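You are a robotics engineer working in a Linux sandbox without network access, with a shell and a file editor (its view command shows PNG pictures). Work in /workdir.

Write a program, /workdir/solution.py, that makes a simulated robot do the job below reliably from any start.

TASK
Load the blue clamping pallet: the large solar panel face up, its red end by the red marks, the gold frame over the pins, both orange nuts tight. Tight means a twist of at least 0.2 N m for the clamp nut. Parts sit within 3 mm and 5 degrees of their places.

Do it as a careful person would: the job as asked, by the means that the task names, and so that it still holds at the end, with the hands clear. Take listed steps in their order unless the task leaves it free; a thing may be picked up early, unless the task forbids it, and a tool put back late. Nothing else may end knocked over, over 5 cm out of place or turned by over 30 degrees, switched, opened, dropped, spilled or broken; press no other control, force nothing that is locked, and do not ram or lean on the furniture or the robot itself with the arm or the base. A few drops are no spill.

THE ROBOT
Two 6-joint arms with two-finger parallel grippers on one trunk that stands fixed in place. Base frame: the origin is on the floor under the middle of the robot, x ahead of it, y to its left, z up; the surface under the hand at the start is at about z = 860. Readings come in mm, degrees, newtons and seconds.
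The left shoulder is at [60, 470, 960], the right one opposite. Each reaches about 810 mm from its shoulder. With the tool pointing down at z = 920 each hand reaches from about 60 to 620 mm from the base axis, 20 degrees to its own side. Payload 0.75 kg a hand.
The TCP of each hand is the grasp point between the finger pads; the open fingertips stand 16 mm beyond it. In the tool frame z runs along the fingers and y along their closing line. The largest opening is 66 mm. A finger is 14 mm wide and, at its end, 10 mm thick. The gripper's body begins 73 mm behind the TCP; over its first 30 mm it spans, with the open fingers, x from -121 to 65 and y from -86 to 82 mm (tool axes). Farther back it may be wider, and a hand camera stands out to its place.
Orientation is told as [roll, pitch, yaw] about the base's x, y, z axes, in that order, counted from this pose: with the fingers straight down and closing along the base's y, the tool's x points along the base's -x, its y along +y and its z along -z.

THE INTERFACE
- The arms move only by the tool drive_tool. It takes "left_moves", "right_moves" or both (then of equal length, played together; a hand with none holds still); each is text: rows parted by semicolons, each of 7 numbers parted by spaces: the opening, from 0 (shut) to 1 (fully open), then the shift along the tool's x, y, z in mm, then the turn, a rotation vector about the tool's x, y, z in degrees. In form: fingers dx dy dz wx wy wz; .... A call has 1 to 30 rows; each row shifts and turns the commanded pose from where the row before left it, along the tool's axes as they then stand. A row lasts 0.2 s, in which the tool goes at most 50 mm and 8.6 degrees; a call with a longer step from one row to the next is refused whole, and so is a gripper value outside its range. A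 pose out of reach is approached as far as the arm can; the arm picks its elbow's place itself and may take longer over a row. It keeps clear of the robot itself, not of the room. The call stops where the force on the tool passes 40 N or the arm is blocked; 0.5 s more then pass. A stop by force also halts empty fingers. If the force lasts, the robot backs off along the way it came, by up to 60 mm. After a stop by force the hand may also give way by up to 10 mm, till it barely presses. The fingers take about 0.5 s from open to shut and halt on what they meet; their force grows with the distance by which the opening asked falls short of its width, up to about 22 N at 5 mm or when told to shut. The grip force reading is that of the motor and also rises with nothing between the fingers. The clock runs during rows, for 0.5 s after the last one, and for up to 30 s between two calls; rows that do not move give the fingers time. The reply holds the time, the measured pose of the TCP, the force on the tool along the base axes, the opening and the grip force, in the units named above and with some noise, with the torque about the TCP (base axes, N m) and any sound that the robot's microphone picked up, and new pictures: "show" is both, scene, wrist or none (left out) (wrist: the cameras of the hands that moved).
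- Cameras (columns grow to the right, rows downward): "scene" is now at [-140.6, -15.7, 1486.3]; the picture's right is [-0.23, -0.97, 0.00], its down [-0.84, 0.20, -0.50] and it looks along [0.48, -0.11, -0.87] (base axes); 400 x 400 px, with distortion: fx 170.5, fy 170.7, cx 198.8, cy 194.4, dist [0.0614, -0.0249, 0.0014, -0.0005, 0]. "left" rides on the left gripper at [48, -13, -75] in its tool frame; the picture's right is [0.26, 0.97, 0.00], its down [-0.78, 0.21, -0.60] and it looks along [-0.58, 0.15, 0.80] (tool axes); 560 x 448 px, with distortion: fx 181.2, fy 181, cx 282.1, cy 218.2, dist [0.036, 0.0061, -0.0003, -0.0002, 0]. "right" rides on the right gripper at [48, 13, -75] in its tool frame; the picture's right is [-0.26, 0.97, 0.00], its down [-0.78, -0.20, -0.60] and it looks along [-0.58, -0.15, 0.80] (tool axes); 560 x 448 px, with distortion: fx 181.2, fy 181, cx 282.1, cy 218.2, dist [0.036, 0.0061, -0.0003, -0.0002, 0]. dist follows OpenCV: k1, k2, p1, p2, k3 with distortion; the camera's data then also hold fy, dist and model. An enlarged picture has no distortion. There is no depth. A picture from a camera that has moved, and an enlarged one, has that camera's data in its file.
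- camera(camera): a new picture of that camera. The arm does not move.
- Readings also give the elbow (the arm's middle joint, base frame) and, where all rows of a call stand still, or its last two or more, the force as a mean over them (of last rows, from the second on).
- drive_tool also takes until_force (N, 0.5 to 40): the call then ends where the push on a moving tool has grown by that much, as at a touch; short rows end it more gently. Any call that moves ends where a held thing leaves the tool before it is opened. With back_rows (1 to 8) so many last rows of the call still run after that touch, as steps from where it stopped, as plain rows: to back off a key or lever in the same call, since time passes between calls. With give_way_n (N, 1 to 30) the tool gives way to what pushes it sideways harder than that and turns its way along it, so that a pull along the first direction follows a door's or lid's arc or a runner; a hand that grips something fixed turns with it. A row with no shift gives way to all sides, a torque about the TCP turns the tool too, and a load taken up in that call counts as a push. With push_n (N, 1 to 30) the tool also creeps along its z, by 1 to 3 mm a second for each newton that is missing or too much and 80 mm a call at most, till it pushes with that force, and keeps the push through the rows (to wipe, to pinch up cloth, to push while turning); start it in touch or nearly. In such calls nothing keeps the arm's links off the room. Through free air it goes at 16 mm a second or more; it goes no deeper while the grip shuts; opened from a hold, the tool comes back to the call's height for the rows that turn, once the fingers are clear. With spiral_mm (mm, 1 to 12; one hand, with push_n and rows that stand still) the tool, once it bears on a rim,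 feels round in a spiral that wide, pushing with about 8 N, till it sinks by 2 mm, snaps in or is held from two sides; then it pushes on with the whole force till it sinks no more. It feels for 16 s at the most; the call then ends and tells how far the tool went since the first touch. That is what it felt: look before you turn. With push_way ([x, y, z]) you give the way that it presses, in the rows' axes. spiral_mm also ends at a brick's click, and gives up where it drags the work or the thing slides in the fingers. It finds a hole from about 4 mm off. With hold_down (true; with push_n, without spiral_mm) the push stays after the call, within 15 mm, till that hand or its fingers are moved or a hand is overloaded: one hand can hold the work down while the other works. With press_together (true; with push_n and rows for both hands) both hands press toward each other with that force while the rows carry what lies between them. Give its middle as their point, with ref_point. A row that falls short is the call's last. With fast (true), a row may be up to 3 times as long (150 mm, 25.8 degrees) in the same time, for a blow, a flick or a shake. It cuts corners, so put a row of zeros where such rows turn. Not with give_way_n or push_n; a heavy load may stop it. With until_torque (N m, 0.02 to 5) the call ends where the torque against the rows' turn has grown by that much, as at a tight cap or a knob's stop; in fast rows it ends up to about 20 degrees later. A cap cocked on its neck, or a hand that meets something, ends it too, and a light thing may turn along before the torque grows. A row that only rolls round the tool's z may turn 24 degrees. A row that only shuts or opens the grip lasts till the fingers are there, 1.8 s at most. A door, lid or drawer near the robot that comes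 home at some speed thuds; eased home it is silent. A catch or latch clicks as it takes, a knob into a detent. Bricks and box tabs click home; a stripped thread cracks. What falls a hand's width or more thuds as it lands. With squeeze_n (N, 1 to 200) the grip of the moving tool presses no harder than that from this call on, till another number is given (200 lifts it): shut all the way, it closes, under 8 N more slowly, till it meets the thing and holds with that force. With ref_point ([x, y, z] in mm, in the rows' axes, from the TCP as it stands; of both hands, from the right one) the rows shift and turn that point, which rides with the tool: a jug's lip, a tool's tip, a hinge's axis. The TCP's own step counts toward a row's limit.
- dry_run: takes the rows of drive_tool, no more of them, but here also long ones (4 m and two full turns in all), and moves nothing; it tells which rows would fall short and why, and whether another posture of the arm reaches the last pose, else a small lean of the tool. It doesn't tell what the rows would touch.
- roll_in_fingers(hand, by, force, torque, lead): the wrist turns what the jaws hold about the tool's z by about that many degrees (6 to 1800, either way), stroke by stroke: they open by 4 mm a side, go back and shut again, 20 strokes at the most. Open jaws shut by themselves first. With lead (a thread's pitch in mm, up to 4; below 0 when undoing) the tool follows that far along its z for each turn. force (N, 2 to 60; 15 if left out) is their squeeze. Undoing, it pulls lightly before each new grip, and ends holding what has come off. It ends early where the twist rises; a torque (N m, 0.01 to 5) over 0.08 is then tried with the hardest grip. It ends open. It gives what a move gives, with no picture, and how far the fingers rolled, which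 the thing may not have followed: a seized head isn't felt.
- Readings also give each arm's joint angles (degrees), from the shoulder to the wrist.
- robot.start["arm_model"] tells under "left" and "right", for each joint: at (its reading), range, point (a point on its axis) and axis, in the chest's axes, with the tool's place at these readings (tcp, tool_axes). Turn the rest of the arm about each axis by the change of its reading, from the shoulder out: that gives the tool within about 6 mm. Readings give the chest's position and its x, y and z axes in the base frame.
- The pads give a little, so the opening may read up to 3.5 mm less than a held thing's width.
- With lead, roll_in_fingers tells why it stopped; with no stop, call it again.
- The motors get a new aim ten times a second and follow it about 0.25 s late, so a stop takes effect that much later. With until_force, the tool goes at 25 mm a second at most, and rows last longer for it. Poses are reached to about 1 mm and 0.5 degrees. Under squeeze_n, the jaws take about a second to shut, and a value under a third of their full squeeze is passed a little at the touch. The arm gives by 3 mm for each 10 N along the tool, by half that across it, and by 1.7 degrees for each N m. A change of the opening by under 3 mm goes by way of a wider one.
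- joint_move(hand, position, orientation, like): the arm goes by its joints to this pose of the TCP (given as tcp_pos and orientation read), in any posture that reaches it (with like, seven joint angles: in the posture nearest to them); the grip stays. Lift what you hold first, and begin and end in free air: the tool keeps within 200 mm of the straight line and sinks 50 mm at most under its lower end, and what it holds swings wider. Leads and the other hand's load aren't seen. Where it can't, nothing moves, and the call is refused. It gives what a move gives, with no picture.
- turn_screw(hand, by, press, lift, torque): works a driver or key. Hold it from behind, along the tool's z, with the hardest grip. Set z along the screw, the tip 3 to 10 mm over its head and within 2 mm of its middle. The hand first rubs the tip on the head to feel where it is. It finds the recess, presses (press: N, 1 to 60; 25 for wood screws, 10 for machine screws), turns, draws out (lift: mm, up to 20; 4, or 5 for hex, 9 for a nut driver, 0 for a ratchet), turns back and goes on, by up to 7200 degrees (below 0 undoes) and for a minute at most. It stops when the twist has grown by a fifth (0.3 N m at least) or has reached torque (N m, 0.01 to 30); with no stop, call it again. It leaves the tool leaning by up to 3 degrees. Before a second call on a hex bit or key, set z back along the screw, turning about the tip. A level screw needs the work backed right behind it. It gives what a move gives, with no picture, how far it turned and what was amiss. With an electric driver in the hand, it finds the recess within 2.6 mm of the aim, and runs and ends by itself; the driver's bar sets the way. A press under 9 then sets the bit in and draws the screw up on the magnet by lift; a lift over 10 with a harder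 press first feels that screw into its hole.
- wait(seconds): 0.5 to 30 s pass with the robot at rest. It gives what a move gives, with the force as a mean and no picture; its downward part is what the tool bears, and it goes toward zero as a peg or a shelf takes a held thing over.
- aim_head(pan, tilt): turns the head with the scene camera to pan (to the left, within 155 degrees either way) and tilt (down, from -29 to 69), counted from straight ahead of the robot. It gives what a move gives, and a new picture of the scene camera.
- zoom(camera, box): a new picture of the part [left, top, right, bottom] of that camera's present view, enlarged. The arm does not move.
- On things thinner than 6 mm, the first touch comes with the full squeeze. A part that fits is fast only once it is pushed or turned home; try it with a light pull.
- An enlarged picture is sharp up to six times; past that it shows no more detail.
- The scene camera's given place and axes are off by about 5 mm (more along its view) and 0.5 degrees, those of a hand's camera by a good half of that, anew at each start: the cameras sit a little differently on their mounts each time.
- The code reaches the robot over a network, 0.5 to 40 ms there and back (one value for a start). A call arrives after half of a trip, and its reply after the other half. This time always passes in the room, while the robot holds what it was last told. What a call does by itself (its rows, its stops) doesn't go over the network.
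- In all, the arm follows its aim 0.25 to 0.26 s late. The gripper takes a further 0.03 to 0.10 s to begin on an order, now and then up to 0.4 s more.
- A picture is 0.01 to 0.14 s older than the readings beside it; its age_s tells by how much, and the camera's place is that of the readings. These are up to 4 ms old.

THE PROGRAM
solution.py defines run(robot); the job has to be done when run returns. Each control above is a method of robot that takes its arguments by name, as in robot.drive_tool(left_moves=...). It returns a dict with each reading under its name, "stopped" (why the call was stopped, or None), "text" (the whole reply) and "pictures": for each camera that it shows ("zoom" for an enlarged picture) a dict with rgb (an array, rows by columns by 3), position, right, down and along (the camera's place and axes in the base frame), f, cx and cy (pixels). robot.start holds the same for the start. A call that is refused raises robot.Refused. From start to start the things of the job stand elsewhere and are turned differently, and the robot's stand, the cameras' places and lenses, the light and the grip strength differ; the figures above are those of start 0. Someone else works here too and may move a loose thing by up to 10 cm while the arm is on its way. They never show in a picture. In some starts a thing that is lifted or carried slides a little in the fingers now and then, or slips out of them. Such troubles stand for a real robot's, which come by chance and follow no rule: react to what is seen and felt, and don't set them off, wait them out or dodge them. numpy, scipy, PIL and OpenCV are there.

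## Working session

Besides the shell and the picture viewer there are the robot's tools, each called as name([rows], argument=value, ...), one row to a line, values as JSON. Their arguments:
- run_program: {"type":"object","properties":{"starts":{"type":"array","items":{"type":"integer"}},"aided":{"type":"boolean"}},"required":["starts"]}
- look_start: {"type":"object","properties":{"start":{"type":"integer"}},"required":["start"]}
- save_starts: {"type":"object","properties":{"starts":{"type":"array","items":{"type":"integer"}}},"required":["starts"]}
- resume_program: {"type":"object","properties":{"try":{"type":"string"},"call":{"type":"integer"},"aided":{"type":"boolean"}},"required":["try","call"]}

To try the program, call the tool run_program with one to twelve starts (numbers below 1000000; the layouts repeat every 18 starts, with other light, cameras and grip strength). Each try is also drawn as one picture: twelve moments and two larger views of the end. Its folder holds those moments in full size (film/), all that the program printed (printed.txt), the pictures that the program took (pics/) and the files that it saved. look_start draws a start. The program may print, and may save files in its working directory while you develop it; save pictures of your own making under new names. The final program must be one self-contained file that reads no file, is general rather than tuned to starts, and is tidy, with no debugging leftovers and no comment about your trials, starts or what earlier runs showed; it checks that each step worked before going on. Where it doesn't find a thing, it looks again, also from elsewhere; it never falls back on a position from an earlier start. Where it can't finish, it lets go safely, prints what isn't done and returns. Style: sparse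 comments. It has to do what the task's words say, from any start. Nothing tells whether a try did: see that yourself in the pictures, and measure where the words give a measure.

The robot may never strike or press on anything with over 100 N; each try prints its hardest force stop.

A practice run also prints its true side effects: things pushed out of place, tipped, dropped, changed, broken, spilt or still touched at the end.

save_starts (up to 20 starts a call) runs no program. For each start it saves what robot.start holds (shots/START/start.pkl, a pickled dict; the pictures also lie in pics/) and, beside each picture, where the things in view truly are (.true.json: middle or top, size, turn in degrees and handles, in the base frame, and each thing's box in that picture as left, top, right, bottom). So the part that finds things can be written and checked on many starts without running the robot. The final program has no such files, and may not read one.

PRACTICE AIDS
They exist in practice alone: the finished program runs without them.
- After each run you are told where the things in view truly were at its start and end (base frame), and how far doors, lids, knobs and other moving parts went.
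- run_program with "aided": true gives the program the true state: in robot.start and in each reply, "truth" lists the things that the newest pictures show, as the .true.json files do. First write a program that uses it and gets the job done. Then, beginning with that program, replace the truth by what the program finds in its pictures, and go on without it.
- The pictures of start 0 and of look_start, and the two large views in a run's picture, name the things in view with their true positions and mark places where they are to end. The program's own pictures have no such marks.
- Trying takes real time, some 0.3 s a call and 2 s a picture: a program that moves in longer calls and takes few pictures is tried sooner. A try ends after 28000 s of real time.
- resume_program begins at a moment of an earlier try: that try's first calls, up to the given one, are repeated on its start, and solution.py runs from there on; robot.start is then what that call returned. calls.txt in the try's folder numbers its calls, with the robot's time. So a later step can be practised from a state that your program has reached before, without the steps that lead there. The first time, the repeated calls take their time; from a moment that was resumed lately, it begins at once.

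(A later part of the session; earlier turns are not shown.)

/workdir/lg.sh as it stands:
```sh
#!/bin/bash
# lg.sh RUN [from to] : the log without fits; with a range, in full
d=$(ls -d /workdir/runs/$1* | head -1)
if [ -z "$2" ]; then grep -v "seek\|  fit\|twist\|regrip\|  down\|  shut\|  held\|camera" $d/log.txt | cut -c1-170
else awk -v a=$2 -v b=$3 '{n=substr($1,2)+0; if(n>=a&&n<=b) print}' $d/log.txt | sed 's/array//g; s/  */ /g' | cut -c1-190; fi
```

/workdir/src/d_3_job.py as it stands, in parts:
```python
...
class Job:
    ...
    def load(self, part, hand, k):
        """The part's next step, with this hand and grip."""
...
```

View /workdir/tmp/a.png

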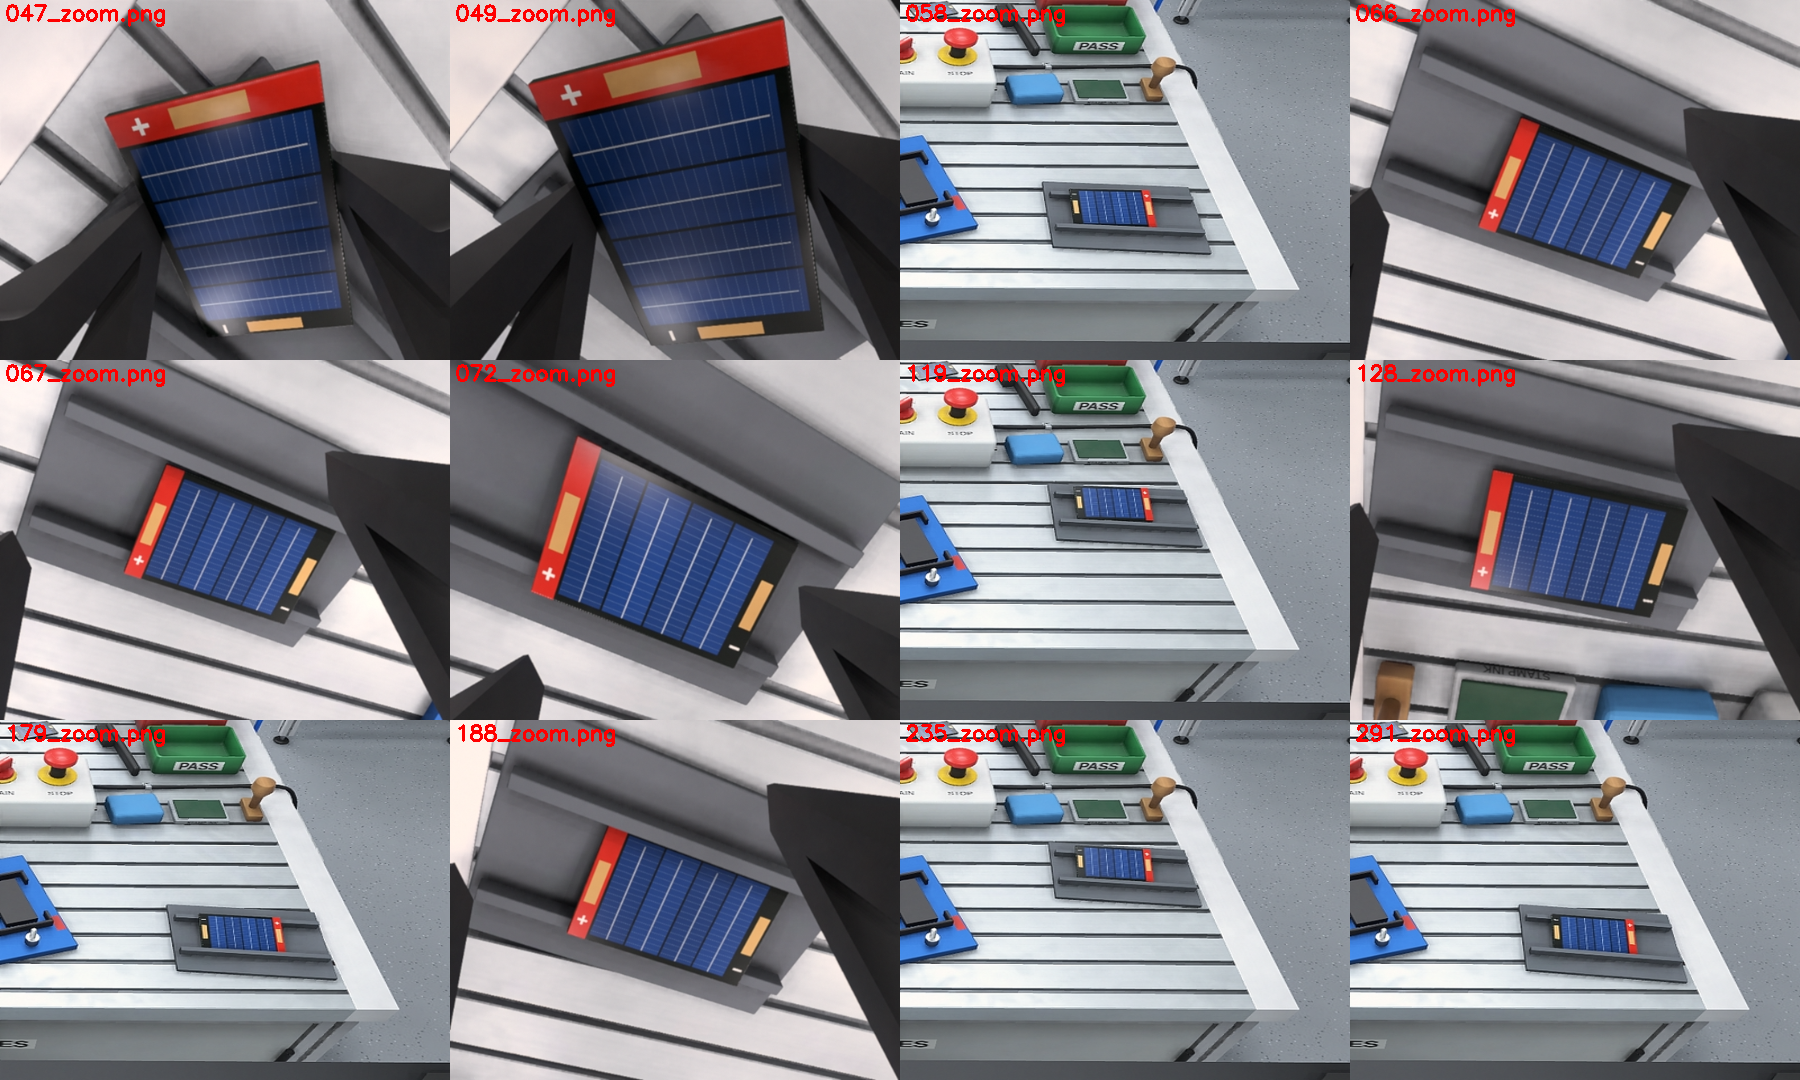

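```bash
cd /workdir && sed -n 1,135p src/b_vision.py; grep -l SLIDE runs/*/log.txt | wc -l; grep SLIDE runs/0[345]*/log.txt | cut -c1-150 | tail -50
```

```text
# ---------------------------------------------------------------- shapes of the parts

BLUE, CELLS, RED, GOLD, ORANGE, COPPER, DARK, GREY, GREEN, OTHER, UNSURE = range(11)
# For each colour, a mix of red, green, blue and redness that rises where that colour begins.
TONES = np.array([(-1, 0, 1, 0), (-1, 0, 1, 0), (1, -1, 0, 0), (0.5, 0.5, -1, 0), (0, 0, 0, 200), (0, 1, -1, 0),
                  (-0.3, -0.4, -0.3, 0), (-0.3, -0.4, -0.3, 0), (-1.3, 2.2, -1.1, 0)])


class Shape:
    """Coloured boxes (x0, x1, y0, y1, z0, z1, colour), with z = 0 at the part's underside."""

    def __init__(self, boxes, colours):
        self.boxes = np.array(boxes, float)
        self.colours = colours
        self.solids = [corners(b) for b in self.boxes]
        self.corners = np.vstack(self.solids)
        points, ways = [], []
        for box in self.boxes[self.boxes[:, 6] != UNSURE]:
            c = corners(box)
            for a, b in itertools.combinations(c, 2):
                length = np.linalg.norm(b - a)
                if np.count_nonzero(b - a) == 1 and length > 4:
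                    steps = np.linspace(1.2, length - 1.2, int(length / 1.5))
                    points += [a + (b - a) * s / length for s in steps]
                    ways += [(b - a) / length] * len(steps)
        self.points, self.ways = np.array(points), np.array(ways)

    def face_along(self, eye, rays):
        """The colour that each ray meets first; plus a half on a side wall."""
        rays = np.where(np.abs(rays) < 1e-9, 1e-9, rays)[:, None]
        eye = np.atleast_2d(eye)[:, None]
        a, b = (self.boxes[:, 0:6:2] - eye) / rays, (self.boxes[:, 1:6:2] - eye) / rays
        slabs = np.minimum(a, b)
        enter = np.where(slabs.max(2) > np.maximum(a, b).min(2), np.inf, slabs.max(2))
        first = enter.argmin(1)
        wall = slabs[np.arange(len(first)), first].argmax(1) < 2
        return np.where(np.isfinite(enter.min(1)), self.boxes[first, 6] + 0.5 * wall, OTHER)

    def outline(self, eye):
        """Edge points of the top faces seen from the eye, each with its direction into a known colour, and that colour."""
        rays = self.points - eye
        across = unit(np.cross(unit(rays), self.ways))
        seen = [self.face_along(eye, rays + across * s) for s in (-1.0, -0.004, 0.004, 1.0)]
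        keep = (seen[0] == seen[1]) & (seen[2] == seen[3]) & (seen[1] != seen[2])
        colour = np.where((seen[1] == GOLD) | (seen[2] == GOLD), GOLD, np.minimum(seen[1], seen[2]))
        keep &= (np.maximum(seen[1], seen[2]) < UNSURE) & np.isin(colour, self.colours)
        inward = np.where((seen[1] == colour)[:, None], -across, across)
        return self.points[keep], self.ways[keep], inward[keep], colour[keep].astype(int)

    def plan(self, points):
        eyes = np.c_[points, np.full(len(points), 100.0)]
        return self.face_along(eyes, np.tile([0, 0, -1.0], (len(points), 1))).astype(int)


class Disc:
    """An upright knurled cylinder with a bore."""

    colours = (ORANGE,)

    def __init__(self, radius, foot, height):
        self.radius, self.foot, self.height = radius, foot, height
        self.boxes = np.array([(-radius, radius, -radius, radius, 0, height, ORANGE)])
        a = np.radians(np.arange(0, 360, 2.5))
        self.ring = np.c_[np.cos(a), np.sin(a), 0 * a]
        self.corners = np.vstack([self.ring[::9] * radius + (0, 0, z) for z in (0, height)])
        self.solids = [self.corners]

    def outline(self, eye):
        near = self.ring @ eye > self.radius
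        points = self.ring * self.radius + np.outer(np.where(near, self.foot, self.height), (0, 0, 1))
        ways = np.cross((0, 0, 1), self.ring)
        across = unit(np.cross(points - eye, ways))
        inward = across * np.sign((across * ((0, 0, self.height / 2) - points)).sum(1))[:, None]
        return points, ways, inward, np.full(len(points), ORANGE)

    def plan(self, points):
        return np.where(np.linalg.norm(points, axis=1) < self.radius + 1, ORANGE, OTHER)


def mirrored(box, x=True, y=True):
    return [(*sorted((box[0] * i, box[1] * i)), *sorted((box[2] * j, box[3] * j)), *box[4:])
            for i in ((1, -1) if x else (1,)) for j in ((1, -1) if y else (1,))]


STUD_X, STUD_TOP, PAD_TOP, FRAME_TOP = 61.4, 36.0, 18.0, 29.0
KEY = (48.2, 18.0)
PALLET_BOXES = (
    [(-77.85, 77.85, -42.3, 42.3, 0, 10, BLUE), (-33.95, 33.95, -16.95, 16.95, 10, 18, OTHER), (44.5, 52, 14, 22, 10, 28, UNSURE)]
    + mirrored((-52.4, -29.9, 30.95, 40.8, 10, 10.1, RED), x=False)
    + mirrored((40.9, 44.1, -29, 29, 10, 19, OTHER), y=False) + mirrored((26.1, 44.1, 25.9, 29, 10, 19, OTHER))
    + mirrored((40.4, 44.6, -29.5, 29.5, 18, 21, UNSURE), y=False) + mirrored((25.6, 44.6, 25.4, 29.5, 18, 21, UNSURE))
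    + mirrored((53, 70, -8.5, 8.5, 10, 21, UNSURE), y=False) + mirrored((57.5, 65.5, -4, 4, 20, 37, UNSURE), y=False))
NUT_COVER = mirrored((48, 75, -13.5, 13.5, 29, 48, UNSURE), y=False)
FRAME_BOXES = mirrored((39.67, 73.85, -27.8, 27.8, 0, 8, GOLD), y=False) + mirrored((-39.67, 39.67, 20.17, 27.8, 0, 8, GOLD), x=False)
SEATED_FRAME = [(*box[:4], 21, 29, GOLD) for box in FRAME_BOXES] + [(-40, 40, -25, 25, 18, 21, OTHER)]
PALLET = Shape(PALLET_BOXES, (BLUE, RED))
PALLET_WITH_FRAME = Shape(PALLET_BOXES + SEATED_FRAME + NUT_COVER, (GOLD, BLUE, RED))
FRAME = Shape(FRAME_BOXES, (GOLD,))
FACE = (3, 3.0003)
PANEL = Shape([(-39.9, 39.9, -24.9, 24.9, 0, 3, OTHER), (-31.2, 31.2, -22.15, 22.15, *FACE, CELLS), (-39.9, -32.3, -24.9, 24.9, *FACE, RED)]
              + mirrored((33.75, 38.65, -9.1, 9.1, 3, 3.0006, COPPER), y=False), (CELLS, RED, COPPER))
PANEL_BACK = Shape([(-39.9, 39.9, -24.9, 24.9, 0, 0.01, OTHER), (-39.9, 39.9, -24.9, 24.9, 2.99, 3, GREEN)], (GREEN,))
RIBS = mirrored((-70, 70, 22, 28, 4, 14, UNSURE), x=False)
BOARD = Shape([(-74.8, 74.8, -49.8, 49.8, 0, 4, GREY)], (GREY,))
NUT = Disc(12.75, 4.0, 14.0)

# One finger, from its tip: along the tool's x, outward from its inner face, along the tool's z.
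FINGER_TIP = np.array([(8.3, 0, 0), (-1.9, 0, 0), (8.3, 1.4, 0), (-10.9, 2.5, -30), (14.4, 2.5, -30), (14.4, 14.5, -30)])
FINGER_HULLS = [np.vstack([FINGER_TIP, [(-17, 4, -47), (18, 4, -44), (18, 20, -44), (-17, 20, -47)]]),
                np.array([(x, y, z) for y in (3, 23) for x, z in ((18, -41), (25, -45), (29, -52), (26, -64), (-22, -64), (-17, -45))]),
                corners((-22, 24, 3, 24, -80, -62))]


def pallet_with_panel(x, y):
    return Shape([*PALLET_BOXES, *(PANEL.boxes + (x, x, y, y, PAD_TOP, PAD_TOP, 0))], (BLUE, CELLS, RED))


# ---------------------------------------------------------------- pictures

def camera_pose(pic):
    axes = np.c_[pic["right"], pic["down"], pic["along"]]
    return pose(pic["position"], Rotation.from_matrix(axes).as_matrix())


class View:
    """A picture with its colour masks; `at` is the camera's pose in the frame that things are sought in."""

    def __init__(self, pic, at):
        self.pic, self.at = pic, at
        self.rgb = pic["rgb"].astype(np.float32)
        few = self.rgb[::4, ::4].reshape(-1, 3)
        grey = few[(few.max(1) < 1.45 * few.min(1)) & (few.max(1) < 245) & (few.min(1) > 50)]
        if len(grey) > 200:
            self.rgb /= np.median(grey / grey.mean(1, keepdims=True), 0)
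26
runs/039_start33/log.txt:#23 SLIDE panel right 0 [ 343.35 -270.68   66.59] [-34.35  74.63   0.  ]
runs/042_start37/log.txt:#338 SLIDE frame left 25 [550.79  49.86  79.84] [-13.79 109.05   0.  ]
runs/043_start55/log.txt:#140 SLIDE frame left 25 [553.58  44.66  79.77] [-13.58 108.18   0.  ]
runs/043_start69/log.txt:#23 SLIDE panel right 0 [ 344.91 -271.58   65.2 ] [-41.91  58.48   0.  ]
runs/044_start73/log.txt:#129 SLIDE frame left 25 [556.81  54.54  80.47] [-13.81  96.4    0.  ]
runs/045_start91/log.txt:#122 SLIDE frame left 25 [543.6   50.7   80.06] [-13.6  118.75   0.  ]
runs/046_start109/log.txt:#115 SLIDE frame left 25 [560.22  50.68  79.91] [-24.22 117.82   0.  ]
runs/046_start110/log.txt:#110 SLIDE panel left 0 [379.99  52.94  69.88] [118.01 173.15   0.  ]
runs/046_start111/log.txt:#177 SLIDE frame right 0 [330.14 -60.02 -15.07] [ 35.86 -79.74   0.  ]
runs/046_start112/log.txt:#256 SLIDE frame left 15 [ 506.68  106.73 -173.05] [21.32 74.33  0.  ]
runs/046_start115/log.txt:#316 SLIDE frame left 15 [378.71 -23.   -78.09] [ 39.29 115.13   0.  ]
runs/046_start117/log.txt:#254 SLIDE frame left 0 [446.45 105.8   22.8 ] [ 2.55 84.94  0.  ]
runs/046_start119/log.txt:#302 SLIDE nut left 0 [376.28  85.57 177.5 ] [-42.28 122.38   0.  ]
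runs/046_start119/log.txt:#353 SLIDE nut left 0 [365.86 124.64 177.5 ] [-41.86 103.31   0.  ]
runs/046_start119/log.txt:#399 SLIDE nut left 0 [359.11 138.78 177.5 ] [-35.11 109.17   0.  ]
runs/046_start119/log.txt:#445 SLIDE nut left 0 [350.24 165.06 177.5 ] [ -26.24 -137.11    0.  ]
runs/046_start119/log.txt:#498 SLIDE nut right 15 [335.41  43.59 177.5 ] [  -1.41 -115.63    0.  ]
runs/046_start119/log.txt:#555 SLIDE nut right 15 [332.84  35.24 177.5 ] [   1.16 -117.28    0.  ]
runs/046_start119/log.txt:#603 SLIDE nut left 0 [334.26  25.89 177.5 ] [  9.74 162.07   0.  ]
runs/046_start119/log.txt:#667 SLIDE nut left 0 [344.75 123.53 177.5 ] [ 69.25 124.42   0.  ]
runs/047_start123/log.txt:#20 SLIDE panel right 0 [ 342.64 -270.3    65.77] [-44.64  60.59   0.  ]
runs/047_start127/log.txt:#130 SLIDE frame left 25 [555.63  54.18  79.5 ] [-11.63 109.91   0.  ]
runs/048_start123/log.txt:#20 SLIDE panel right 0 [ 343.48 -269.51   66.32] [-45.48  59.84   0.  ]
runs/049_start123/log.txt:#20 SLIDE panel right 0 [ 343.03 -268.31   66.41] [-46.03  58.63   0.  ]
runs/049_start135/log.txt:#157 SLIDE frame left 0 [473.49 115.44  11.52] [-16.49  64.36   0.  ]
runs/053_start108/log.txt:#255 SLIDE frame left 0 [320.36  13.01  -4.07] [ 6.64 62.96  0.  ]
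runs/053_start108/log.txt:#300 SLIDE frame left 0 [320.97  70.63 -16.99] [ 6.03 65.35  0.  ]
runs/053_start109/log.txt:#129 SLIDE frame left 25 [560.07  50.77  79.99] [-14.07 107.77   0.  ]
runs/053_start109/log.txt:#255 SLIDE frame left 0 [378.52  57.87 -78.09] [ 27.48 280.67   0.  ]
runs/053_start111/log.txt:#132 SLIDE frame right 0 [302.4  -58.59 167.  ] [ 73.6  -81.18   0.  ]
runs/058_start109/log.txt:#134 SLIDE frame left 25 [560.22  50.68  79.93] [-24.22 117.82   0.  ]
runs/058_start109/log.txt:#276 SLIDE frame left 25 [544.26  76.58  78.48] [-8.26 71.92  0.  ]
runs/058_start112/log.txt:#74 SLIDE panel left 25 [ 477.2    -0.69 -122.83] [-19.2   71.55   0.  ]
runs/058_start112/log.txt:#293 SLIDE frame left 15 [ 499.43  105.79 -174.84] [-11.43  75.08   0.  ]
runs/058_start112/log.txt:#470 SLIDE nut left 0 [429.83 272.47 177.58] [ 8.17 68.39  0.  ]
runs/058_start118/log.txt:#191 SLIDE frame left 0 [388.75  49.03   7.77] [10.25 63.67  0.  ]
runs/058_start120/log.txt:#508 SLIDE frame left 0 [346.45 199.9  -86.81] [  3.55 194.99   0.  ]
runs/058_start124/log.txt:#214 SLIDE frame left 0 [ 350.03  142.45 -147.76] [ 5.97 91.4   0.  ]
runs/058_start124/log.txt:#260 SLIDE frame left 0 [ 350.8   244.64 -168.84] [-4.8 69.2  0. ]
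runs/058_start124/log.txt:#301 SLIDE frame left 0 [344.15 314.1  177.71] [  11.85 -160.26    0.  ]
runs/058_start124/log.txt:#366 SLIDE frame left 0 [ 350.09  145.13 -145.82] [ 5.91 98.71  0.  ]
```

```bash
cd /workdir && cat tmp/exp_drop.py; cat src/dev_note.py src/z_log.py; cat ed.py; cat tmp/mv.py
```

```text
REPLAY=None
DROP={"panel","frame","nut"}
RNG=[None]
_insert=Job.insert
def insert(self,seat,*a):
    arm=self.arm;part=arm.held
    if part.name in DROP:
        rng=RNG[0]
        for _ in range(50):
            d=rng.uniform(-1,1,3)*{"panel":(60,55,35),"frame":(60,55,35),"nut":(45,40,10)}[part.name]
            T=self.bench.pallet.T@seat@flat(d[0],d[1],0,d[2])@inv(arm.held_at)
            if overreach(arm.hand,arm.above(T))<10 and T[0,3]>self.bench.front+45: break
        DROP.discard(part.name);note("DROP",part.name,d)
        arm.hover(T);arm.fingers(66 if part.name!="nut" else 40)
        raise Trouble("the %s dropped"%part.name)
    return _insert(self,seat,*a)
Job.insert=insert
_advance=Job.advance
def advance(self):
    if any(n.down for n in self.bench.nuts): print("TEST OK");raise SystemExit
    return _advance(self)
Job.advance=advance
_r0=run
def run(robot):
    RNG[0]=np.random.default_rng(int(1000*np.abs(robot.start["left_tcp_pos"]).sum()))
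    try: _r0(robot)
    except SystemExit: pass
np.set_printoptions(precision=2, suppress=True, linewidth=200)
CALL = [0]
def note(*a):
    if not globals().get("REPLAY") or CALL[0] >= REPLAY[1] - 1:
        print("#%d" % CALL[0], *[round(float(x), 2) if isinstance(x, (float, np.floating)) else x for x in a])
def truth(r, name): return [t for t in r.get('truth', []) if t['name'] == name]
def brief(T): return np.r_[T[:3, 3] - (0, 0, TABLE), yaw_of(T), np.degrees(T[:2, 2])]
VIEWS = []
LOUD = False
def shape_name(shape): return ([k for k, v in globals().items() if v is shape] + ["pallet_with_panel(%.2f,%.2f)" % tuple(shape.boxes[-1, :4].reshape(2, 2).mean(1) - (36.2, 0)) if len(shape.boxes) > 9 and shape.boxes[-1, 0] > 0 else "pallet_with_panel(%.2f,%.2f)" % tuple(shape.boxes[-1, :4].reshape(2, 2).mean(1) + (36.2, 0))])[0]
def tr(a):
    r = LAST[0]
    p = truth(r, "clamping pallet"); n = [t for t in truth(r, "clamp nut") if t["centre"][2] > 880]
    return [("true", t["centre"], t["yaw"]) for t in p] + [(t["centre"][2], wrap(t["yaw"] - p[0]["yaw"])) for t in n if p]
LAST = [{}]


def tilt_of(T):
    return np.degrees(np.arccos(np.clip(T[2, 2], -1, 1)))

import pickle as _pk, glob as _gl
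REPLAY = globals().get("REPLAY")
class _Rec:
    def __init__(s,robot):
        s._r=robot;s.Refused=robot.Refused;s.old=[]
        if REPLAY: s.old=_pk.load(open(_gl.glob('/workdir/runs/%s*/calls.pkl'%REPLAY[0])[0],'rb'))[:REPLAY[1]+1]
        s.start=s.old[0][2] if s.old else robot.start;s.log=[('start',{},s.start)]
    def __getattr__(s,n):
        f=getattr(s._r,n)
        def g(**k):
            i=len(s.log)
            if i<len(s.old):
                assert s.old[i][0]==n,(i,n,s.old[i][0]);r=s.old[i][2]
            else: r=f(**k)
            s.log.append((n,k,r));CALL[0]=i;LAST[0]=r;return r
        return g
_run=run
def run(robot):
    rec=_Rec(robot)
    import sys,io
    out=sys.stdout;sys.stdout=log=open('log.txt','w',buffering=1)
    try: _run(rec)
    except Exception:
        import traceback;print(traceback.format_exc());print('TROUBLE CRASH',traceback.format_exc()[-120:].replace(chr(10),' '))
    finally:
        sys.stdout=out;log.close();L=open('log.txt').read().splitlines();T=[l.replace('TROUBLE the ','')[:60] for l in L if 'TROUBLE' in l];print(len(T),'troubles:',' | '.join(T[:4]),'||',L[-1][:90])
        _pk.dump(rec.log,open('calls.pkl','wb'));_pk.dump(VIEWS,open('views.pkl','wb'))
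def sub(f,a,b):
    f={'g':'src/a_geom.py','v':'src/b_vision.py','a':'src/c_arm.py','s':'src/d_1_scene.py','p':'src/d_2_plan.py','j':'src/d_3_job.py'}.get(f,f)
    s=open(f).read(); assert s.count(a)==1,(f,s.count(a),a[:80]); open(f,'w').write(s.replace(a,b))
def between(f,a,b,new):
    f={'g':'src/a_geom.py','v':'src/b_vision.py','a':'src/c_arm.py','s':'src/d_1_scene.py','p':'src/d_2_plan.py','j':'src/d_3_job.py'}.get(f,f)
    s=open(f).read(); assert s.count(a)==1,(f,s.count(a),a); i=s.index(a); j=s.index(b,i+len(a)) if b else len(s)
    open(f,'w').write(s[:i]+new+s[j:])
# mv.py run name : calls at which the thing's true place changes
import pickle,sys,glob,numpy as np
C=pickle.load(open(glob.glob('/workdir/runs/'+sys.argv[1]+'*/calls.pkl')[0],'rb'))
for name in sys.argv[2:]:
    last=None;out=[]
    for i,c in enumerate(C):
        for t in c[2].get('truth',[]):
            if t['name']==name:
                v=np.array(t['centre']+[t['yaw']])
                if last is None or np.abs(v-last).max()>6: out.append('#%d %s t%s'%(i,v.astype(int),t.get('tilt')));last=v
    print(name,' '.join(out))
```

```bash
cd /workdir && for d in runs/04[0-57-9]_* runs/05[0-6]_*; do [ -f $d/log.txt ] || continue; grep -q "DROP" $d/log.txt && continue; t=$(grep TROUBLE $d/log.txt | sed 's/TROUBLE the //; s/arm was stopped: stopped in row//; s/(the readings.*//' | cut -c1-75 | head -4 | tr '\n' '|'); [ -n "$t" ] && echo "$(basename $d) $(grep -c TROUBLE $d/log.txt) $t"; done | cut -c1-260; ls -d runs/04[0-57-9]_* runs/05[0-6]_* | wc -l
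```

```text
040_start18 12 #517 left  1 (left hand): the held thing left the tool; the commanded pose |#666 left  1 (left hand): the held thing left the tool; the commanded pose |#733 left  1 (left hand): the held thing left the tool; the commanded pose |#795 left  1 (lef
040_start31 12 #270 nut is not where it was|#286 nut cannot be found|#298 nut cannot be found|#310 nut cannot be found|
040_start5 12 #190 pallet is not where it was|#526 nut is not where it was|#569 pallet is not where it was|#613 pallet is not where it was|
041_start23 2 #22 panel is not where it was|#37 panel cannot be brought to the pallet|
041_start31 12 #590 nut is not where it was|#607 left  14 (left hand): the force on the tool passed its limit at 40 N |#623 pallet cannot be found|#635 pallet cannot be found|
041_start36 2 #306 nut is not where it was|#793 right  1 (right hand): the held thing left the tool; the commanded pos|
042_start27 1 #298 nut is not where it was|
042_start37 7 #113 panel is not held|#149 panel is not held|#180 panel is not where it was|#206 panel is not where it was|
042_start40 12 #54 panel is not where it was|#165 right arm does not follow|#356 frame does not go into its place|#452 frame does not go into its place|
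042_start44 7 #168 frame does not go into its place|#236 frame does not go into its place|#284 left  12 (left hand): the held thing left the tool; the commanded pose|#360 frame does not go into its place|
043_start54 1 #353 nut is not where it was|
043_start55 3 #633 pallet is not where it was|#658 pallet is not where it was|#685 pallet is not where it was|
043_start58 5 #253 pallet is not where it was|#282 pallet is not where it was|#348 pallet is not where it was|#398 pallet is not where it was|
043_start59 1 #30 panel is not where it was|
043_start60 1 #582 right  1 (right hand): the held thing left the tool; the commanded pos|
043_start62 5 #50 right  27 (right hand): the held thing left the tool; the commanded pos|#282 pallet is not where it was|#321 pallet is not where it was|#349 pallet is not where it was|
043_start64 1 #80 pallet is out of reach|
044_start63 2 #630 nut is not where it was|#650 nut is not where it was|
044_start66 12 #476 nut is not held|#504 right arm does not follow|#524 nut is not where it was|#555 right arm does not follow|
044_start67 2 #294 nut is not where it was|#828 pallet is not where it was|
044_start68 3 #106 left  13 (left hand): the held thing left the tool; the commanded pose|#182 frame is not where it was|#695 right  3 (right hand): the arm was blocked (hand on the other arm); th|
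044_start70 12 #77 frame is not where it was|#491 nut is not where it was|#513 nut is not where it was|#638 nut is not where it was|
044_start71 1 #512 nut is not held|
044_start73 4 #546 nut is not where it was|#588 nut is not held|#628 nut is not held|#689 nut is not where it was|
044_start80 5 #340 nut is not where it was|#565 nut is not where it was|#622 nut is not where it was|#795 left arm does not follow|
044_start81 4 #83 left  5 (left hand): the held thing left the tool; the commanded pose i|#200 frame is not held|#679 nut is not where it was|#712 nut is not held|
044_start84 8 #447 nut is not where it was|#471 nut is not where it was|#496 nut is not where it was|#524 nut is not where it was|
045_start63 2 #61 panel is not where it was|#635 right arm does not follow|
045_start68 5 #42 right  30 (right hand): the held thing left the tool; the commanded pos|#210 frame does not go into its place|#258 left  5 (left hand): the held thing left the tool; the commanded pose |#297 left  22 (left hand): the held thing left the tool;
045_start70 12 #463 nut is not where it was|#480 nut is not where it was|#497 nut is not where it was|#514 nut is not where it was|
045_start76 2 #153 frame is not where it was|#715 nut is not where it was|
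045_start90 12 #42 right  5 (right hand): the held thing left the tool; the commanded pose|#84 right  17 (right hand): the held thing left the tool; the commanded pos|#99 panel cannot be brought to the pallet|#114 panel cannot be brought to the pallet|
045_start91 2 #402 nut is not where it was|#502 nut is not on its stud|
045_start95 1 #140 nut is not where it was|
047_start115 2 #43 right  13 (right hand): the held thing left the tool; the commanded pos|#186 nut is not where it was|
047_start120 1 #110 left  10 (left hand): the held thing left the tool; the commanded pose|
047_start125 1 #187 nut is not where it was|
047_start126 1 #63 pallet is not where it was|
047_start128 1 #147 left  8 (left hand): the held thing left the tool; the commanded pose |
047_start90 1 #56 panel is not where it was|
048_start126 25 #47 right  8 (right hand): the held thing left the tool; the commanded pose|#63 panel cannot be found|#75 panel cannot be found|#87 panel cannot be found|
048_start128 1 #70 panel is not where it was|
048_start129 2 #19 panel is not where it was|#33 panel is not where it was|
048_start90 2 #64 pallet is not where it was|#195 left  1 (left hand): the held thing left the tool; the commanded pose |
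049_start129 3 #183 left  9 (left hand): the held thing left the tool; the commanded pose |#267 left  8 (left hand): the held thing left the tool; the commanded pose |#356 nut is not where it was|
049_start131 1 #39 fingers did not get down beside the panel|
049_start133 25 #29 panel is not where it was|#64 right  5 (right hand): the held thing left the tool; the commanded pose|#162 left  15 (left hand): the held thing left the tool; the commanded pose|#178 frame cannot be found|
049_start135 1 #143 left  14 (left hand): the held thing left the tool; the commanded pose|
049_start90 2 #198 fingers met something over the nut|#558 pallet is not held|
056_start143 1 #70 panel is not where it was|
056_start145 25 #56 right  16 (right hand): the held thing left the tool; the commanded pos|#72 panel cannot be found|#84 panel cannot be found|#96 panel cannot be found|
056_start147 2 #19 panel is not where it was|#33 panel is not where it was|
056_start148 2 #69 right  1 (right hand): the held thing left the tool; the commanded pose|#192 left  11 (left hand): the held thing left the tool; the commanded pose|
056_start149 2 #45 right  9 (right hand): the held thing left the tool; the commanded pose|#173 left  14 (left hand): the held thing left the tool; the commanded pose|
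056_start150 1 #142 nut is not where it was|
056_start151 1 #507 nut is not held|
056_start152 3 #169 frame does not go into its place|#263 frame does not go into its place|#315 frame is not held|
117
```

```bash
cd /workdir && ./lg.sh 049_start123 1 130 | grep -v "seek\|slide \[" | head -50; python3 - <<'E'
import json
for k in range(18):
    import glob
    f=glob.glob(f'/workdir/shots/{k}/pics/*scene.true.json')
    d=json.load(open(f[0]))
    L=d if isinstance(d,list) else d.get('things',d)
    print(k,[(t['name'][-5:],t['centre'],t.get('yaw'),t.get('tilt')) for t in L if t['name'] in('large solar panel','ribbed parts board')])
E
```

```text
#4 camera left [ 52.74 -16.15 -78.7 ] 0.94
#6 camera right [ 47.66 9.3 -73.91] 0.87
#10 front 222.0
#10 fit pallet -1 783 0.84 [389.02 -56.81 -1.03 63.34 0.32 0.2 ] [0.26 0.68 0.84 0.24 0.28 0.22]
#10 fit frame -1 554 1.0 [374.23 114.36 -0.24 13.93 -0.26 -0.17] [0.75 0.11 0.9 0.43 0.19 0.13]
#10 fit panel -1 225 0.52 [ 327.46 -266.79 3.51 64.3 -4.65 3.6 ] [0.57 3.33 6.71 7.1 9.36 0.86]
#10 fit nut -1 173 1.0 [444.53 261.49 -0.12 177.69 0.07 0.02] [0.97 0.54 0.99 0.5 0.5 8. ]
#10 fit nut -1 144 1.0 [ 256.39 241.79 -0.03 -177.49 -0. 0.01] [0.67 0.42 1. 0.5 0.5 2.99]
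#10 fit board -1 238 0.88 [ 377. -284.02 -0.46 65.73 -0.69 0.05] [0.23 0.84 0.87 0.32 0.38 0.35]
#12 fit pallet 0 470 0.91 [409.13 -78.52 -8.88 64.01 -1.31 4.17] [0.18 0.07 0.28 0.31 0.18 0.09]
#13 fit pallet 1 508 0.97 [401.99 -59.3 1.56 63.18 -0.14 0.13] [0.09 0.04 0.15 0.19 0.1 0.05]
#15 fit pallet 2 484 0.97 [400.26 -60.15 1.26 62.26 0.12 0.5 ] [0.16 0.16 0.33 0.28 0.19 0.09]
#16 fit pallet 3 480 0.96 [401.01 -59.9 0.06 62.03 0.13 -0. ] [0.11 0.11 0.23 0.19 0.14 0.06]
#16 USE right [-0. -0.49 0.08 3.93 -1.7 -1.57] [0.31 0.47 0.73 0.19 0.37 0.69] [398.49 -57.85 0.02 64.81 0.2 0.11]
#18 fit panel 4 337 0.89 [ 342.17 -271.4 5.27 66.22 -9.09 3.95] [0.23 0.13 0.46 0.5 0.29 0.12]
#19 fit panel 5 350 0.93 [ 343.03 -268.31 5.69 66.41 -9.18 3.89] [0.23 0.12 0.44 0.47 0.27 0.12]
#20 fit board 6 129 0.76 [ 392.68 -285.07 3.96 66.47 -0.95 0.65] [1.41 0.71 1. 0.4 0.49 0.32]
#20 PLAN panel [1166.25 inf inf]
#20 SLIDE panel right 0 [ 343.03 -268.31 66.41] [-46.03 58.63 0. ]
#22 fit panel 7 472 0.89 [ 343.74 -269.55 4.91 66.5 -8.84 3.7 ] [0.04 0.04 0.19 0.86 0.36 0.08]
#55 fit pallet 7 773 0.83 [389. -56.74 -0.96 63.33 0.31 0.14] [0.26 0.68 0.84 0.24 0.28 0.22]
#55 fit frame 7 535 1.0 [374.6 114.45 -0.32 13.91 -0.06 -0.13] [0.76 0.11 0.91 0.43 0.2 0.14]
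#55 fit panel 7 371 0.74 [ 294.95 -213.26 -5.27 65.51 -0.32 -0.75] [0.17 2.05 2.18 4.22 1.51 0.58]
#55 fit nut 7 174 1.0 [444.47 261.39 -0.13 177.31 0.07 0.02] [0.97 0.54 0.99 0.5 0.5 8. ]
#55 fit nut 7 144 1.0 [ 256.37 241.77 -0.05 -174.51 -0. 0.01] [0.69 0.41 1. 0.5 0.5 3.3 ]
#55 fit board 7 289 0.88 [ 376.71 -283.59 -0.35 65.75 -0.85 0.11] [0.23 0.79 0.87 0.24 0.38 0.34]
#57 fit pallet 8 436 0.91 [399.3 -55.91 -0.84 65.03 0.24 -0.25] [0.19 0.13 0.34 0.3 0.18 0.11]
#58 fit pallet 9 460 0.97 [399.35 -58.2 0.53 64.82 0.01 -0.2 ] [0.11 0.08 0.2 0.19 0.11 0.07]
#58 USE right [-0. -0.49 0.03 3.85 -1.64 -1.48] [0.31 0.47 0.73 0.17 0.34 0.68] [399.36 -58.44 0.28 64.8 0.02 -0.15]
#60 fit panel 10 466 1.0 [ 304.9 -217.53 0.6 66.66 -0.47 -0.26] [0.25 0.15 0.45 0.41 0.28 0.12]
#61 fit panel 11 423 1.0 [ 306.38 -214.91 1.82 66.99 -0.6 -0.44] [0.27 0.15 0.48 0.41 0.29 0.12]
#62 fit board 12 119 0.79 [ 395.58 -283.8 0.05 66.78 -0.89 -0.23] [1.92 1.32 1.98 0.65 0.83 0.53]
#62 TAKE panel right 157 [0. 0. 0. 0. 0. 0.]
#64 fit panel 13 373 0.87 [ 306.17 -215.63 0.31 66.8 -0.29 0.74] [0.08 0.05 0.27 0.98 0.41 0.11]
#71 fit panel 14 427 0.99 [ 305.3 -216.37 0.49 66.72 -0.35 0.3 ] [0.04 0.03 0.12 0.45 0.18 0.06]
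#76 fit panel 15 415 0.96 [ 305.38 -216.72 0.05 66.66 -0.39 0.37] [0.04 0.03 0.1 0.41 0.17 0.06]
#79 down [-1.02 0.14 -0.48 -0.15 0.13 0.02] [ 2.6 1.9 14. ]
#81 shut 48.9 [-3.1 -1.6 9.3] [-0.85 -1. -0.48 -0.35 0.21 -0.23]
#82 fit panel 16 368 0.9 [ 306.15 -216.29 0.96 66.63 -0.48 0.16] [0.04 0.03 0.12 0.46 0.2 0.07]
#84 fit panel 17 376 0.92 [ 305.48 -217.23 50.49 66.66 -0.05 0.63] [0.03 0.03 0.1 0.41 0.16 0.06]
#84 held [ 0.63 0.14 -0.41 -0.06 -0.1 0.25]
#84 stands 0.0
#86 fit panel 18 294 0.74 [399.92 -61.62 52.8 64.78 0.33 0.1 ] [0.06 0.05 0.2 0.84 0.28 0.1 ]
#86 fit pallet 18 172 1.0 [400.69 -56.94 0.08 64.85 0.09 0.12] [0.06 0.09 0.25 0.62 0.29 0.09]
#86 off [-4.69 -1.27 34.7 0.23 0.08 -0.07] [-12.6 -15.2 -3.2]
#93 fit panel 19 300 0.74 [400.27 -57.16 31.84 64.7 0.17 0.56] [0.06 0.05 0.17 0.72 0.24 0.09]
#93 fit pallet 19 237 1.0 [400.43 -57.71 -0.21 64.88 -0.2 -0.03] [0.07 0.07 0.1 0.28 0.11 0.07]
#93 off [ 0.48 0.29 14.05 0.08 0.69 -0.18] [-2.9 -3.5 1.6]
#96 fit panel 20 312 0.77 [399.59 -57.99 21.41 64.9 0.04 0.37] [0.06 0.05 0.18 0.78 0.25 0.09]
#96 fit pallet 20 228 1.0 [399.87 -58.07 -0.05 64.78 -0.27 -0.01] [0.08 0.06 0.09 0.26 0.1 0.07]
0 [('panel', [311.0, -206.0, 875.0], -82.0, 22), ('board', [338.0, -259.0, 867.0], -92.0, 0)]
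1 [('panel', [403.0, -198.0, 872.0], 76.0, 19), ('board', [453.0, -185.0, 867.0], -116.0, 0)]
2 [('panel', [494.0, -188.0, 864.0], 20.0, 3), ('board', [407.0, -216.0, 867.0], -83.0, 0)]
3 [('panel', [308.0, -323.0, 875.0], 61.0, 13), ('board', [331.0, -283.0, 867.0], -92.0, 0)]
4 [('panel', [457.0, -212.0, 871.0], -21.0, 12), ('board', [504.0, -215.0, 867.0], -88.0, 0)]
5 [('panel', [338.0, -197.0, 869.0], 114.0, 14), ('board', [393.0, -202.0, 867.0], -78.0, 0)]
6 [('panel', [383.0, -160.0, 875.0], 35.0, 0), ('board', [362.0, -202.0, 867.0], -101.0, 0)]
7 [('panel', [471.0, -213.0, 861.0], -93.0, 0), ('board', [360.0, -210.0, 867.0], -90.0, 0)]
8 [('panel', [449.0, -280.0, 869.0], 99.0, 13), ('board', [513.0, -289.0, 867.0], -67.0, 0)]
9 [('panel', [428.0, -95.0, 871.0], -149.0, 12), ('board', [492.0, -122.0, 867.0], -71.0, 0)]
10 [('panel', [527.0, -206.0, 861.0], 85.0, 0), ('board', [410.0, -160.0, 867.0], -90.0, 0)]
11 [('panel', [382.0, -181.0, 865.0], 126.0, 4), ('board', [454.0, -143.0, 867.0], -88.0, 0)]
12 [('panel', [281.0, -129.0, 864.0], -149.0, 4), ('board', [362.0, -121.0, 867.0], -84.0, 0)]
13 [('panel', [379.0, -253.0, 875.0], -50.0, 0), ('board', [394.0, -236.0, 867.0], -85.0, 0)]
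14 [('panel', [399.0, -192.0, 864.0], -99.0, 5), ('board', [325.0, -190.0, 867.0], -83.0, 0)]
15 [('panel', [340.0, -280.0, 866.0], 66.0, 9), ('board', [393.0, -298.0, 867.0], -114.0, 0)]
16 [('panel', [400.0, -38.0, 869.0], -92.0, 11), ('board', [363.0, -96.0, 867.0], -59.0, 0)]
17 [('panel', [510.0, -144.0, 861.0], 102.0, 0)]
```

```bash
cd /workdir && ./lg.sh 058_start124 180 420 | grep -v "seek\|slide \[\|fit nut\|fit board" | cut -c1-120 | head -70
```

```text
#180 fit frame 46 337 0.99 [365.88 275.07 0.36 158.67 -0.32 0.14] [0.05 0.04 0.11 0.47 0.11 0.05]
#183 down [-0.35 1.16 -0.46 0.05 0.05 -0.08] [ 1.5 -2.2 3.8]
#185 shut 55.1 [-2.1 3.2 2.6] [-0.01 1.69 -0.46 0.06 0.05 -0.08]
#186 fit frame 47 292 0.96 [364.85 273.76 -0.02 158.64 -0.23 0.07] [0.07 0.04 0.11 0.44 0.1 0.05]
#188 fit frame 48 268 0.88 [364.12 272.74 49.09 158.84 0.55 -0.4 ] [0.07 0.04 0.11 0.44 0.1 0.05]
#188 held [ -1.11 0.01 2.17 -0.06 0.01 -179.89]
#188 DROP frame [ 17.64 -17.07 4.38]
#190 TROUBLE the frame dropped
#198 fit pallet 48 553 0.82 [ 382.31 117.66 0.32 -148.63 -0.44 0.04] [0.7 0.27 0.87 0.35 0.2 0.17]
#208 fit pallet 49 368 0.92 [ 387.42 115.03 0.03 -150.32 0.55 -0.25] [0.15 0.35 0.45 0.29 0.23 0.17]
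#209 fit pallet 50 370 0.85 [ 387.5 116.05 0.04 -150.14 0.43 -0.36] [0.1 0.25 0.33 0.2 0.16 0.13]
#209 USE left [ 0.04 0.77 -1.09 0.47 -2.54 4.85] [0.33 0.39 0.55 0.13 0.21 0.44] [ 387.69 115.87 0.09 -150.15 0.39 -0.33
#211 fit frame 51 165 0.77 [348.69 142.26 0.17 32.31 -0. 0.05] [0.45 0.42 0.99 0.5 0.5 0.26]
#211 HUNT frame True [348.69 142.26 0.17 32.31 -0. 0.05]
#213 fit frame 52 444 0.99 [350.87 143.08 12.83 32.49 -13.57 20.88] [0.18 0.06 0.29 0.48 0.29 0.06]
#213 FLIP frame
#214 fit frame 53 354 0.99 [ 350.03 142.45 13.4 -147.76 -13.61 21.04] [0.17 0.09 0.35 0.6 0.24 0.06]
#214 PLAN frame [1076.89 inf inf]
#214 SLIDE frame left 0 [ 350.03 142.45 -147.76] [ 5.97 91.4 0. ]
#216 fit frame 54 289 1.0 [ 351.84 144.71 10.85 -147.51 -13.51 20.94] [0.12 0.06 0.14 0.5 0.26 0.09]
#254 fit pallet 54 703 0.86 [ 373.24 206.6 0.32 -170.27 -0.75 0.39] [0.78 0.21 0.9 0.35 0.18 0.15]
#254 fit frame 54 186 0.93 [347.66 246.94 0.06 12.64 -0.06 -0.04] [1.05 0.3 0.99 0.5 0.42 0.25]
#256 fit pallet 55 371 0.88 [ 379.89 204.61 2.07 -171.8 0.32 -0.85] [0.25 0.26 0.41 0.33 0.19 0.14]
#257 fit pallet 56 356 0.88 [ 377.84 207.14 1.07 -171.68 0.35 -0.41] [0.17 0.18 0.29 0.28 0.13 0.1 ]
#257 USE left [ 0.05 0.29 -0.22 0.43 -2.9 4.86] [0.33 0.36 0.46 0.13 0.19 0.44] [ 377.2 207.68 0.64 -171.67 0.35 -0.4 ]
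#259 fit frame 57 266 0.96 [349.92 246.16 12.18 11.19 -4.85 24.35] [0.17 0.07 0.32 0.65 0.2 0.08]
#259 FLIP frame
#260 fit frame 58 264 0.95 [ 350.8 244.64 13.18 -168.84 -4.96 24.62] [0.13 0.05 0.24 0.51 0.16 0.06]
#260 PLAN frame [1075.85 inf inf]
#260 SLIDE frame left 0 [ 350.8 244.64 -168.84] [-4.8 69.2 0. ]
#262 fit frame 59 294 1.0 [ 351.64 247.74 10.99 -168.75 -5.01 24.87] [0.06 0.08 0.15 0.4 0.22 0.12]
#295 fit pallet 59 491 0.9 [358.29 270.08 0.58 176.43 -0.5 0.17] [0.75 0.47 0.96 0.41 0.23 0.21]
#295 fit frame 59 143 0.7 [342.47 315.46 0.01 -0.44 -0.01 0. ] [0.98 0.58 0.99 0.5 0.43 0.35]
#297 fit pallet 60 325 0.84 [363.26 271.03 1.32 174.86 0.05 -1.08] [0.25 0.21 0.4 0.33 0.23 0.17]
#298 fit pallet 61 333 0.92 [362.02 271.75 0.96 174.95 0.14 -0.55] [0.19 0.16 0.32 0.3 0.17 0.11]
#298 USE left [ 0.07 -0.09 0.39 0.31 -3.17 4.9 ] [0.34 0.33 0.38 0.13 0.18 0.45] [361.31 272.04 0.58 174.96 0.15 -0.52]
#300 fit frame 62 325 1.0 [343.23 315.44 11.03 -2.18 0.65 25.17] [0.2 0.12 0.35 0.42 0.21 0.11]
#300 FLIP frame
#301 fit frame 63 324 1.0 [344.15 314.1 11.53 177.71 0.63 25.23] [0.16 0.1 0.28 0.34 0.16 0.09]
#301 PLAN frame [1072.89 inf inf]
#301 SLIDE frame left 0 [344.15 314.1 177.71] [ 11.85 -160.26 0. ]
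#303 fit frame 64 415 0.99 [344.57 317.72 11.12 177.89 0.7 25.06] [0.05 0.09 0.15 0.26 0.15 0.09]
#360 fit pallet 64 568 0.8 [ 384.36 122.83 0.16 -148.08 -0.43 -0.03] [0.7 0.27 0.86 0.34 0.21 0.17]
#360 fit frame 64 359 0.98 [ 347.19 147.61 0.17 -144.64 -0.13 -0.03] [0.85 0.25 0.98 0.5 0.38 0.18]
#362 fit pallet 65 399 0.91 [ 385.71 123.23 0.3 -150.03 0.95 -0.21] [0.17 0.33 0.42 0.28 0.33 0.26]
#363 fit pallet 66 351 0.89 [ 385.77 124.53 0.72 -149.98 1.07 -0.46] [0.12 0.26 0.34 0.2 0.26 0.22]
#363 USE left [ 0.06 0.01 0.34 0.41 -3.34 4.88] [0.34 0.26 0.35 0.13 0.17 0.45] [ 386.37 124.21 0.51 -149.99 0.99 -0.44]
#365 fit frame 67 331 0.99 [ 348.29 146.42 11.51 -145.86 -15.21 22.13] [0.2 0.11 0.43 0.79 0.34 0.08]
#366 fit frame 68 335 0.99 [ 350.09 145.13 11.81 -145.82 -15.29 22.26] [0.15 0.08 0.32 0.55 0.25 0.06]
#366 PLAN frame [1086.55 inf inf]
#366 SLIDE frame left 0 [ 350.09 145.13 -145.82] [ 5.91 98.71 0. ]
#368 fit frame 69 359 1.0 [ 349.98 147.07 10.62 -145.96 -15.14 22.29] [0.08 0.05 0.14 0.45 0.19 0.08]
#410 fit pallet 69 1050 0.86 [ 384.14 124.84 -0.21 -148.43 -0.63 0.18] [0.67 0.24 0.83 0.28 0.16 0.13]
#410 fit frame 69 648 1.0 [335.97 223.17 0.56 45.61 -0.47 -0.09] [0.7 0.28 0.91 0.38 0.22 0.14]
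#410 FLIP frame
#412 fit pallet 70 614 0.89 [ 388.4 124.1 -3.53 -149.67 -1.06 0.74] [0.14 0.23 0.3 0.19 0.21 0.12]
#413 fit pallet 71 606 0.83 [ 387.61 125.54 -1.92 -149.36 -1.36 0.77] [0.07 0.15 0.2 0.13 0.16 0.1 ]
#413 USE left [ 0.07 -0.37 0.39 0.34 -3.07 4.88] [0.35 0.26 0.35 0.13 0.17 0.45] [ 387.03 125.87 -1.24 -149.35 -1.29 0.7
#415 fit frame 72 338 1.0 [ 338.75 224.26 0.44 -135.81 -0.2 0.43] [0.24 0.42 0.6 0.35 0.31 0.21]
#416 fit frame 73 340 1.0 [ 339.03 223.66 0.41 -135.86 -0.16 0.38] [0.18 0.32 0.45 0.26 0.23 0.16]
#416 TAKE frame left 13 [0. 0. 1.5 0. 0. 0. ]
#418 fit frame 74 355 1.0 [ 339.88 227.19 -0.1 -135.73 -0.9 0.36] [0.06 0.06 0.14 0.65 0.16 0.06]
```

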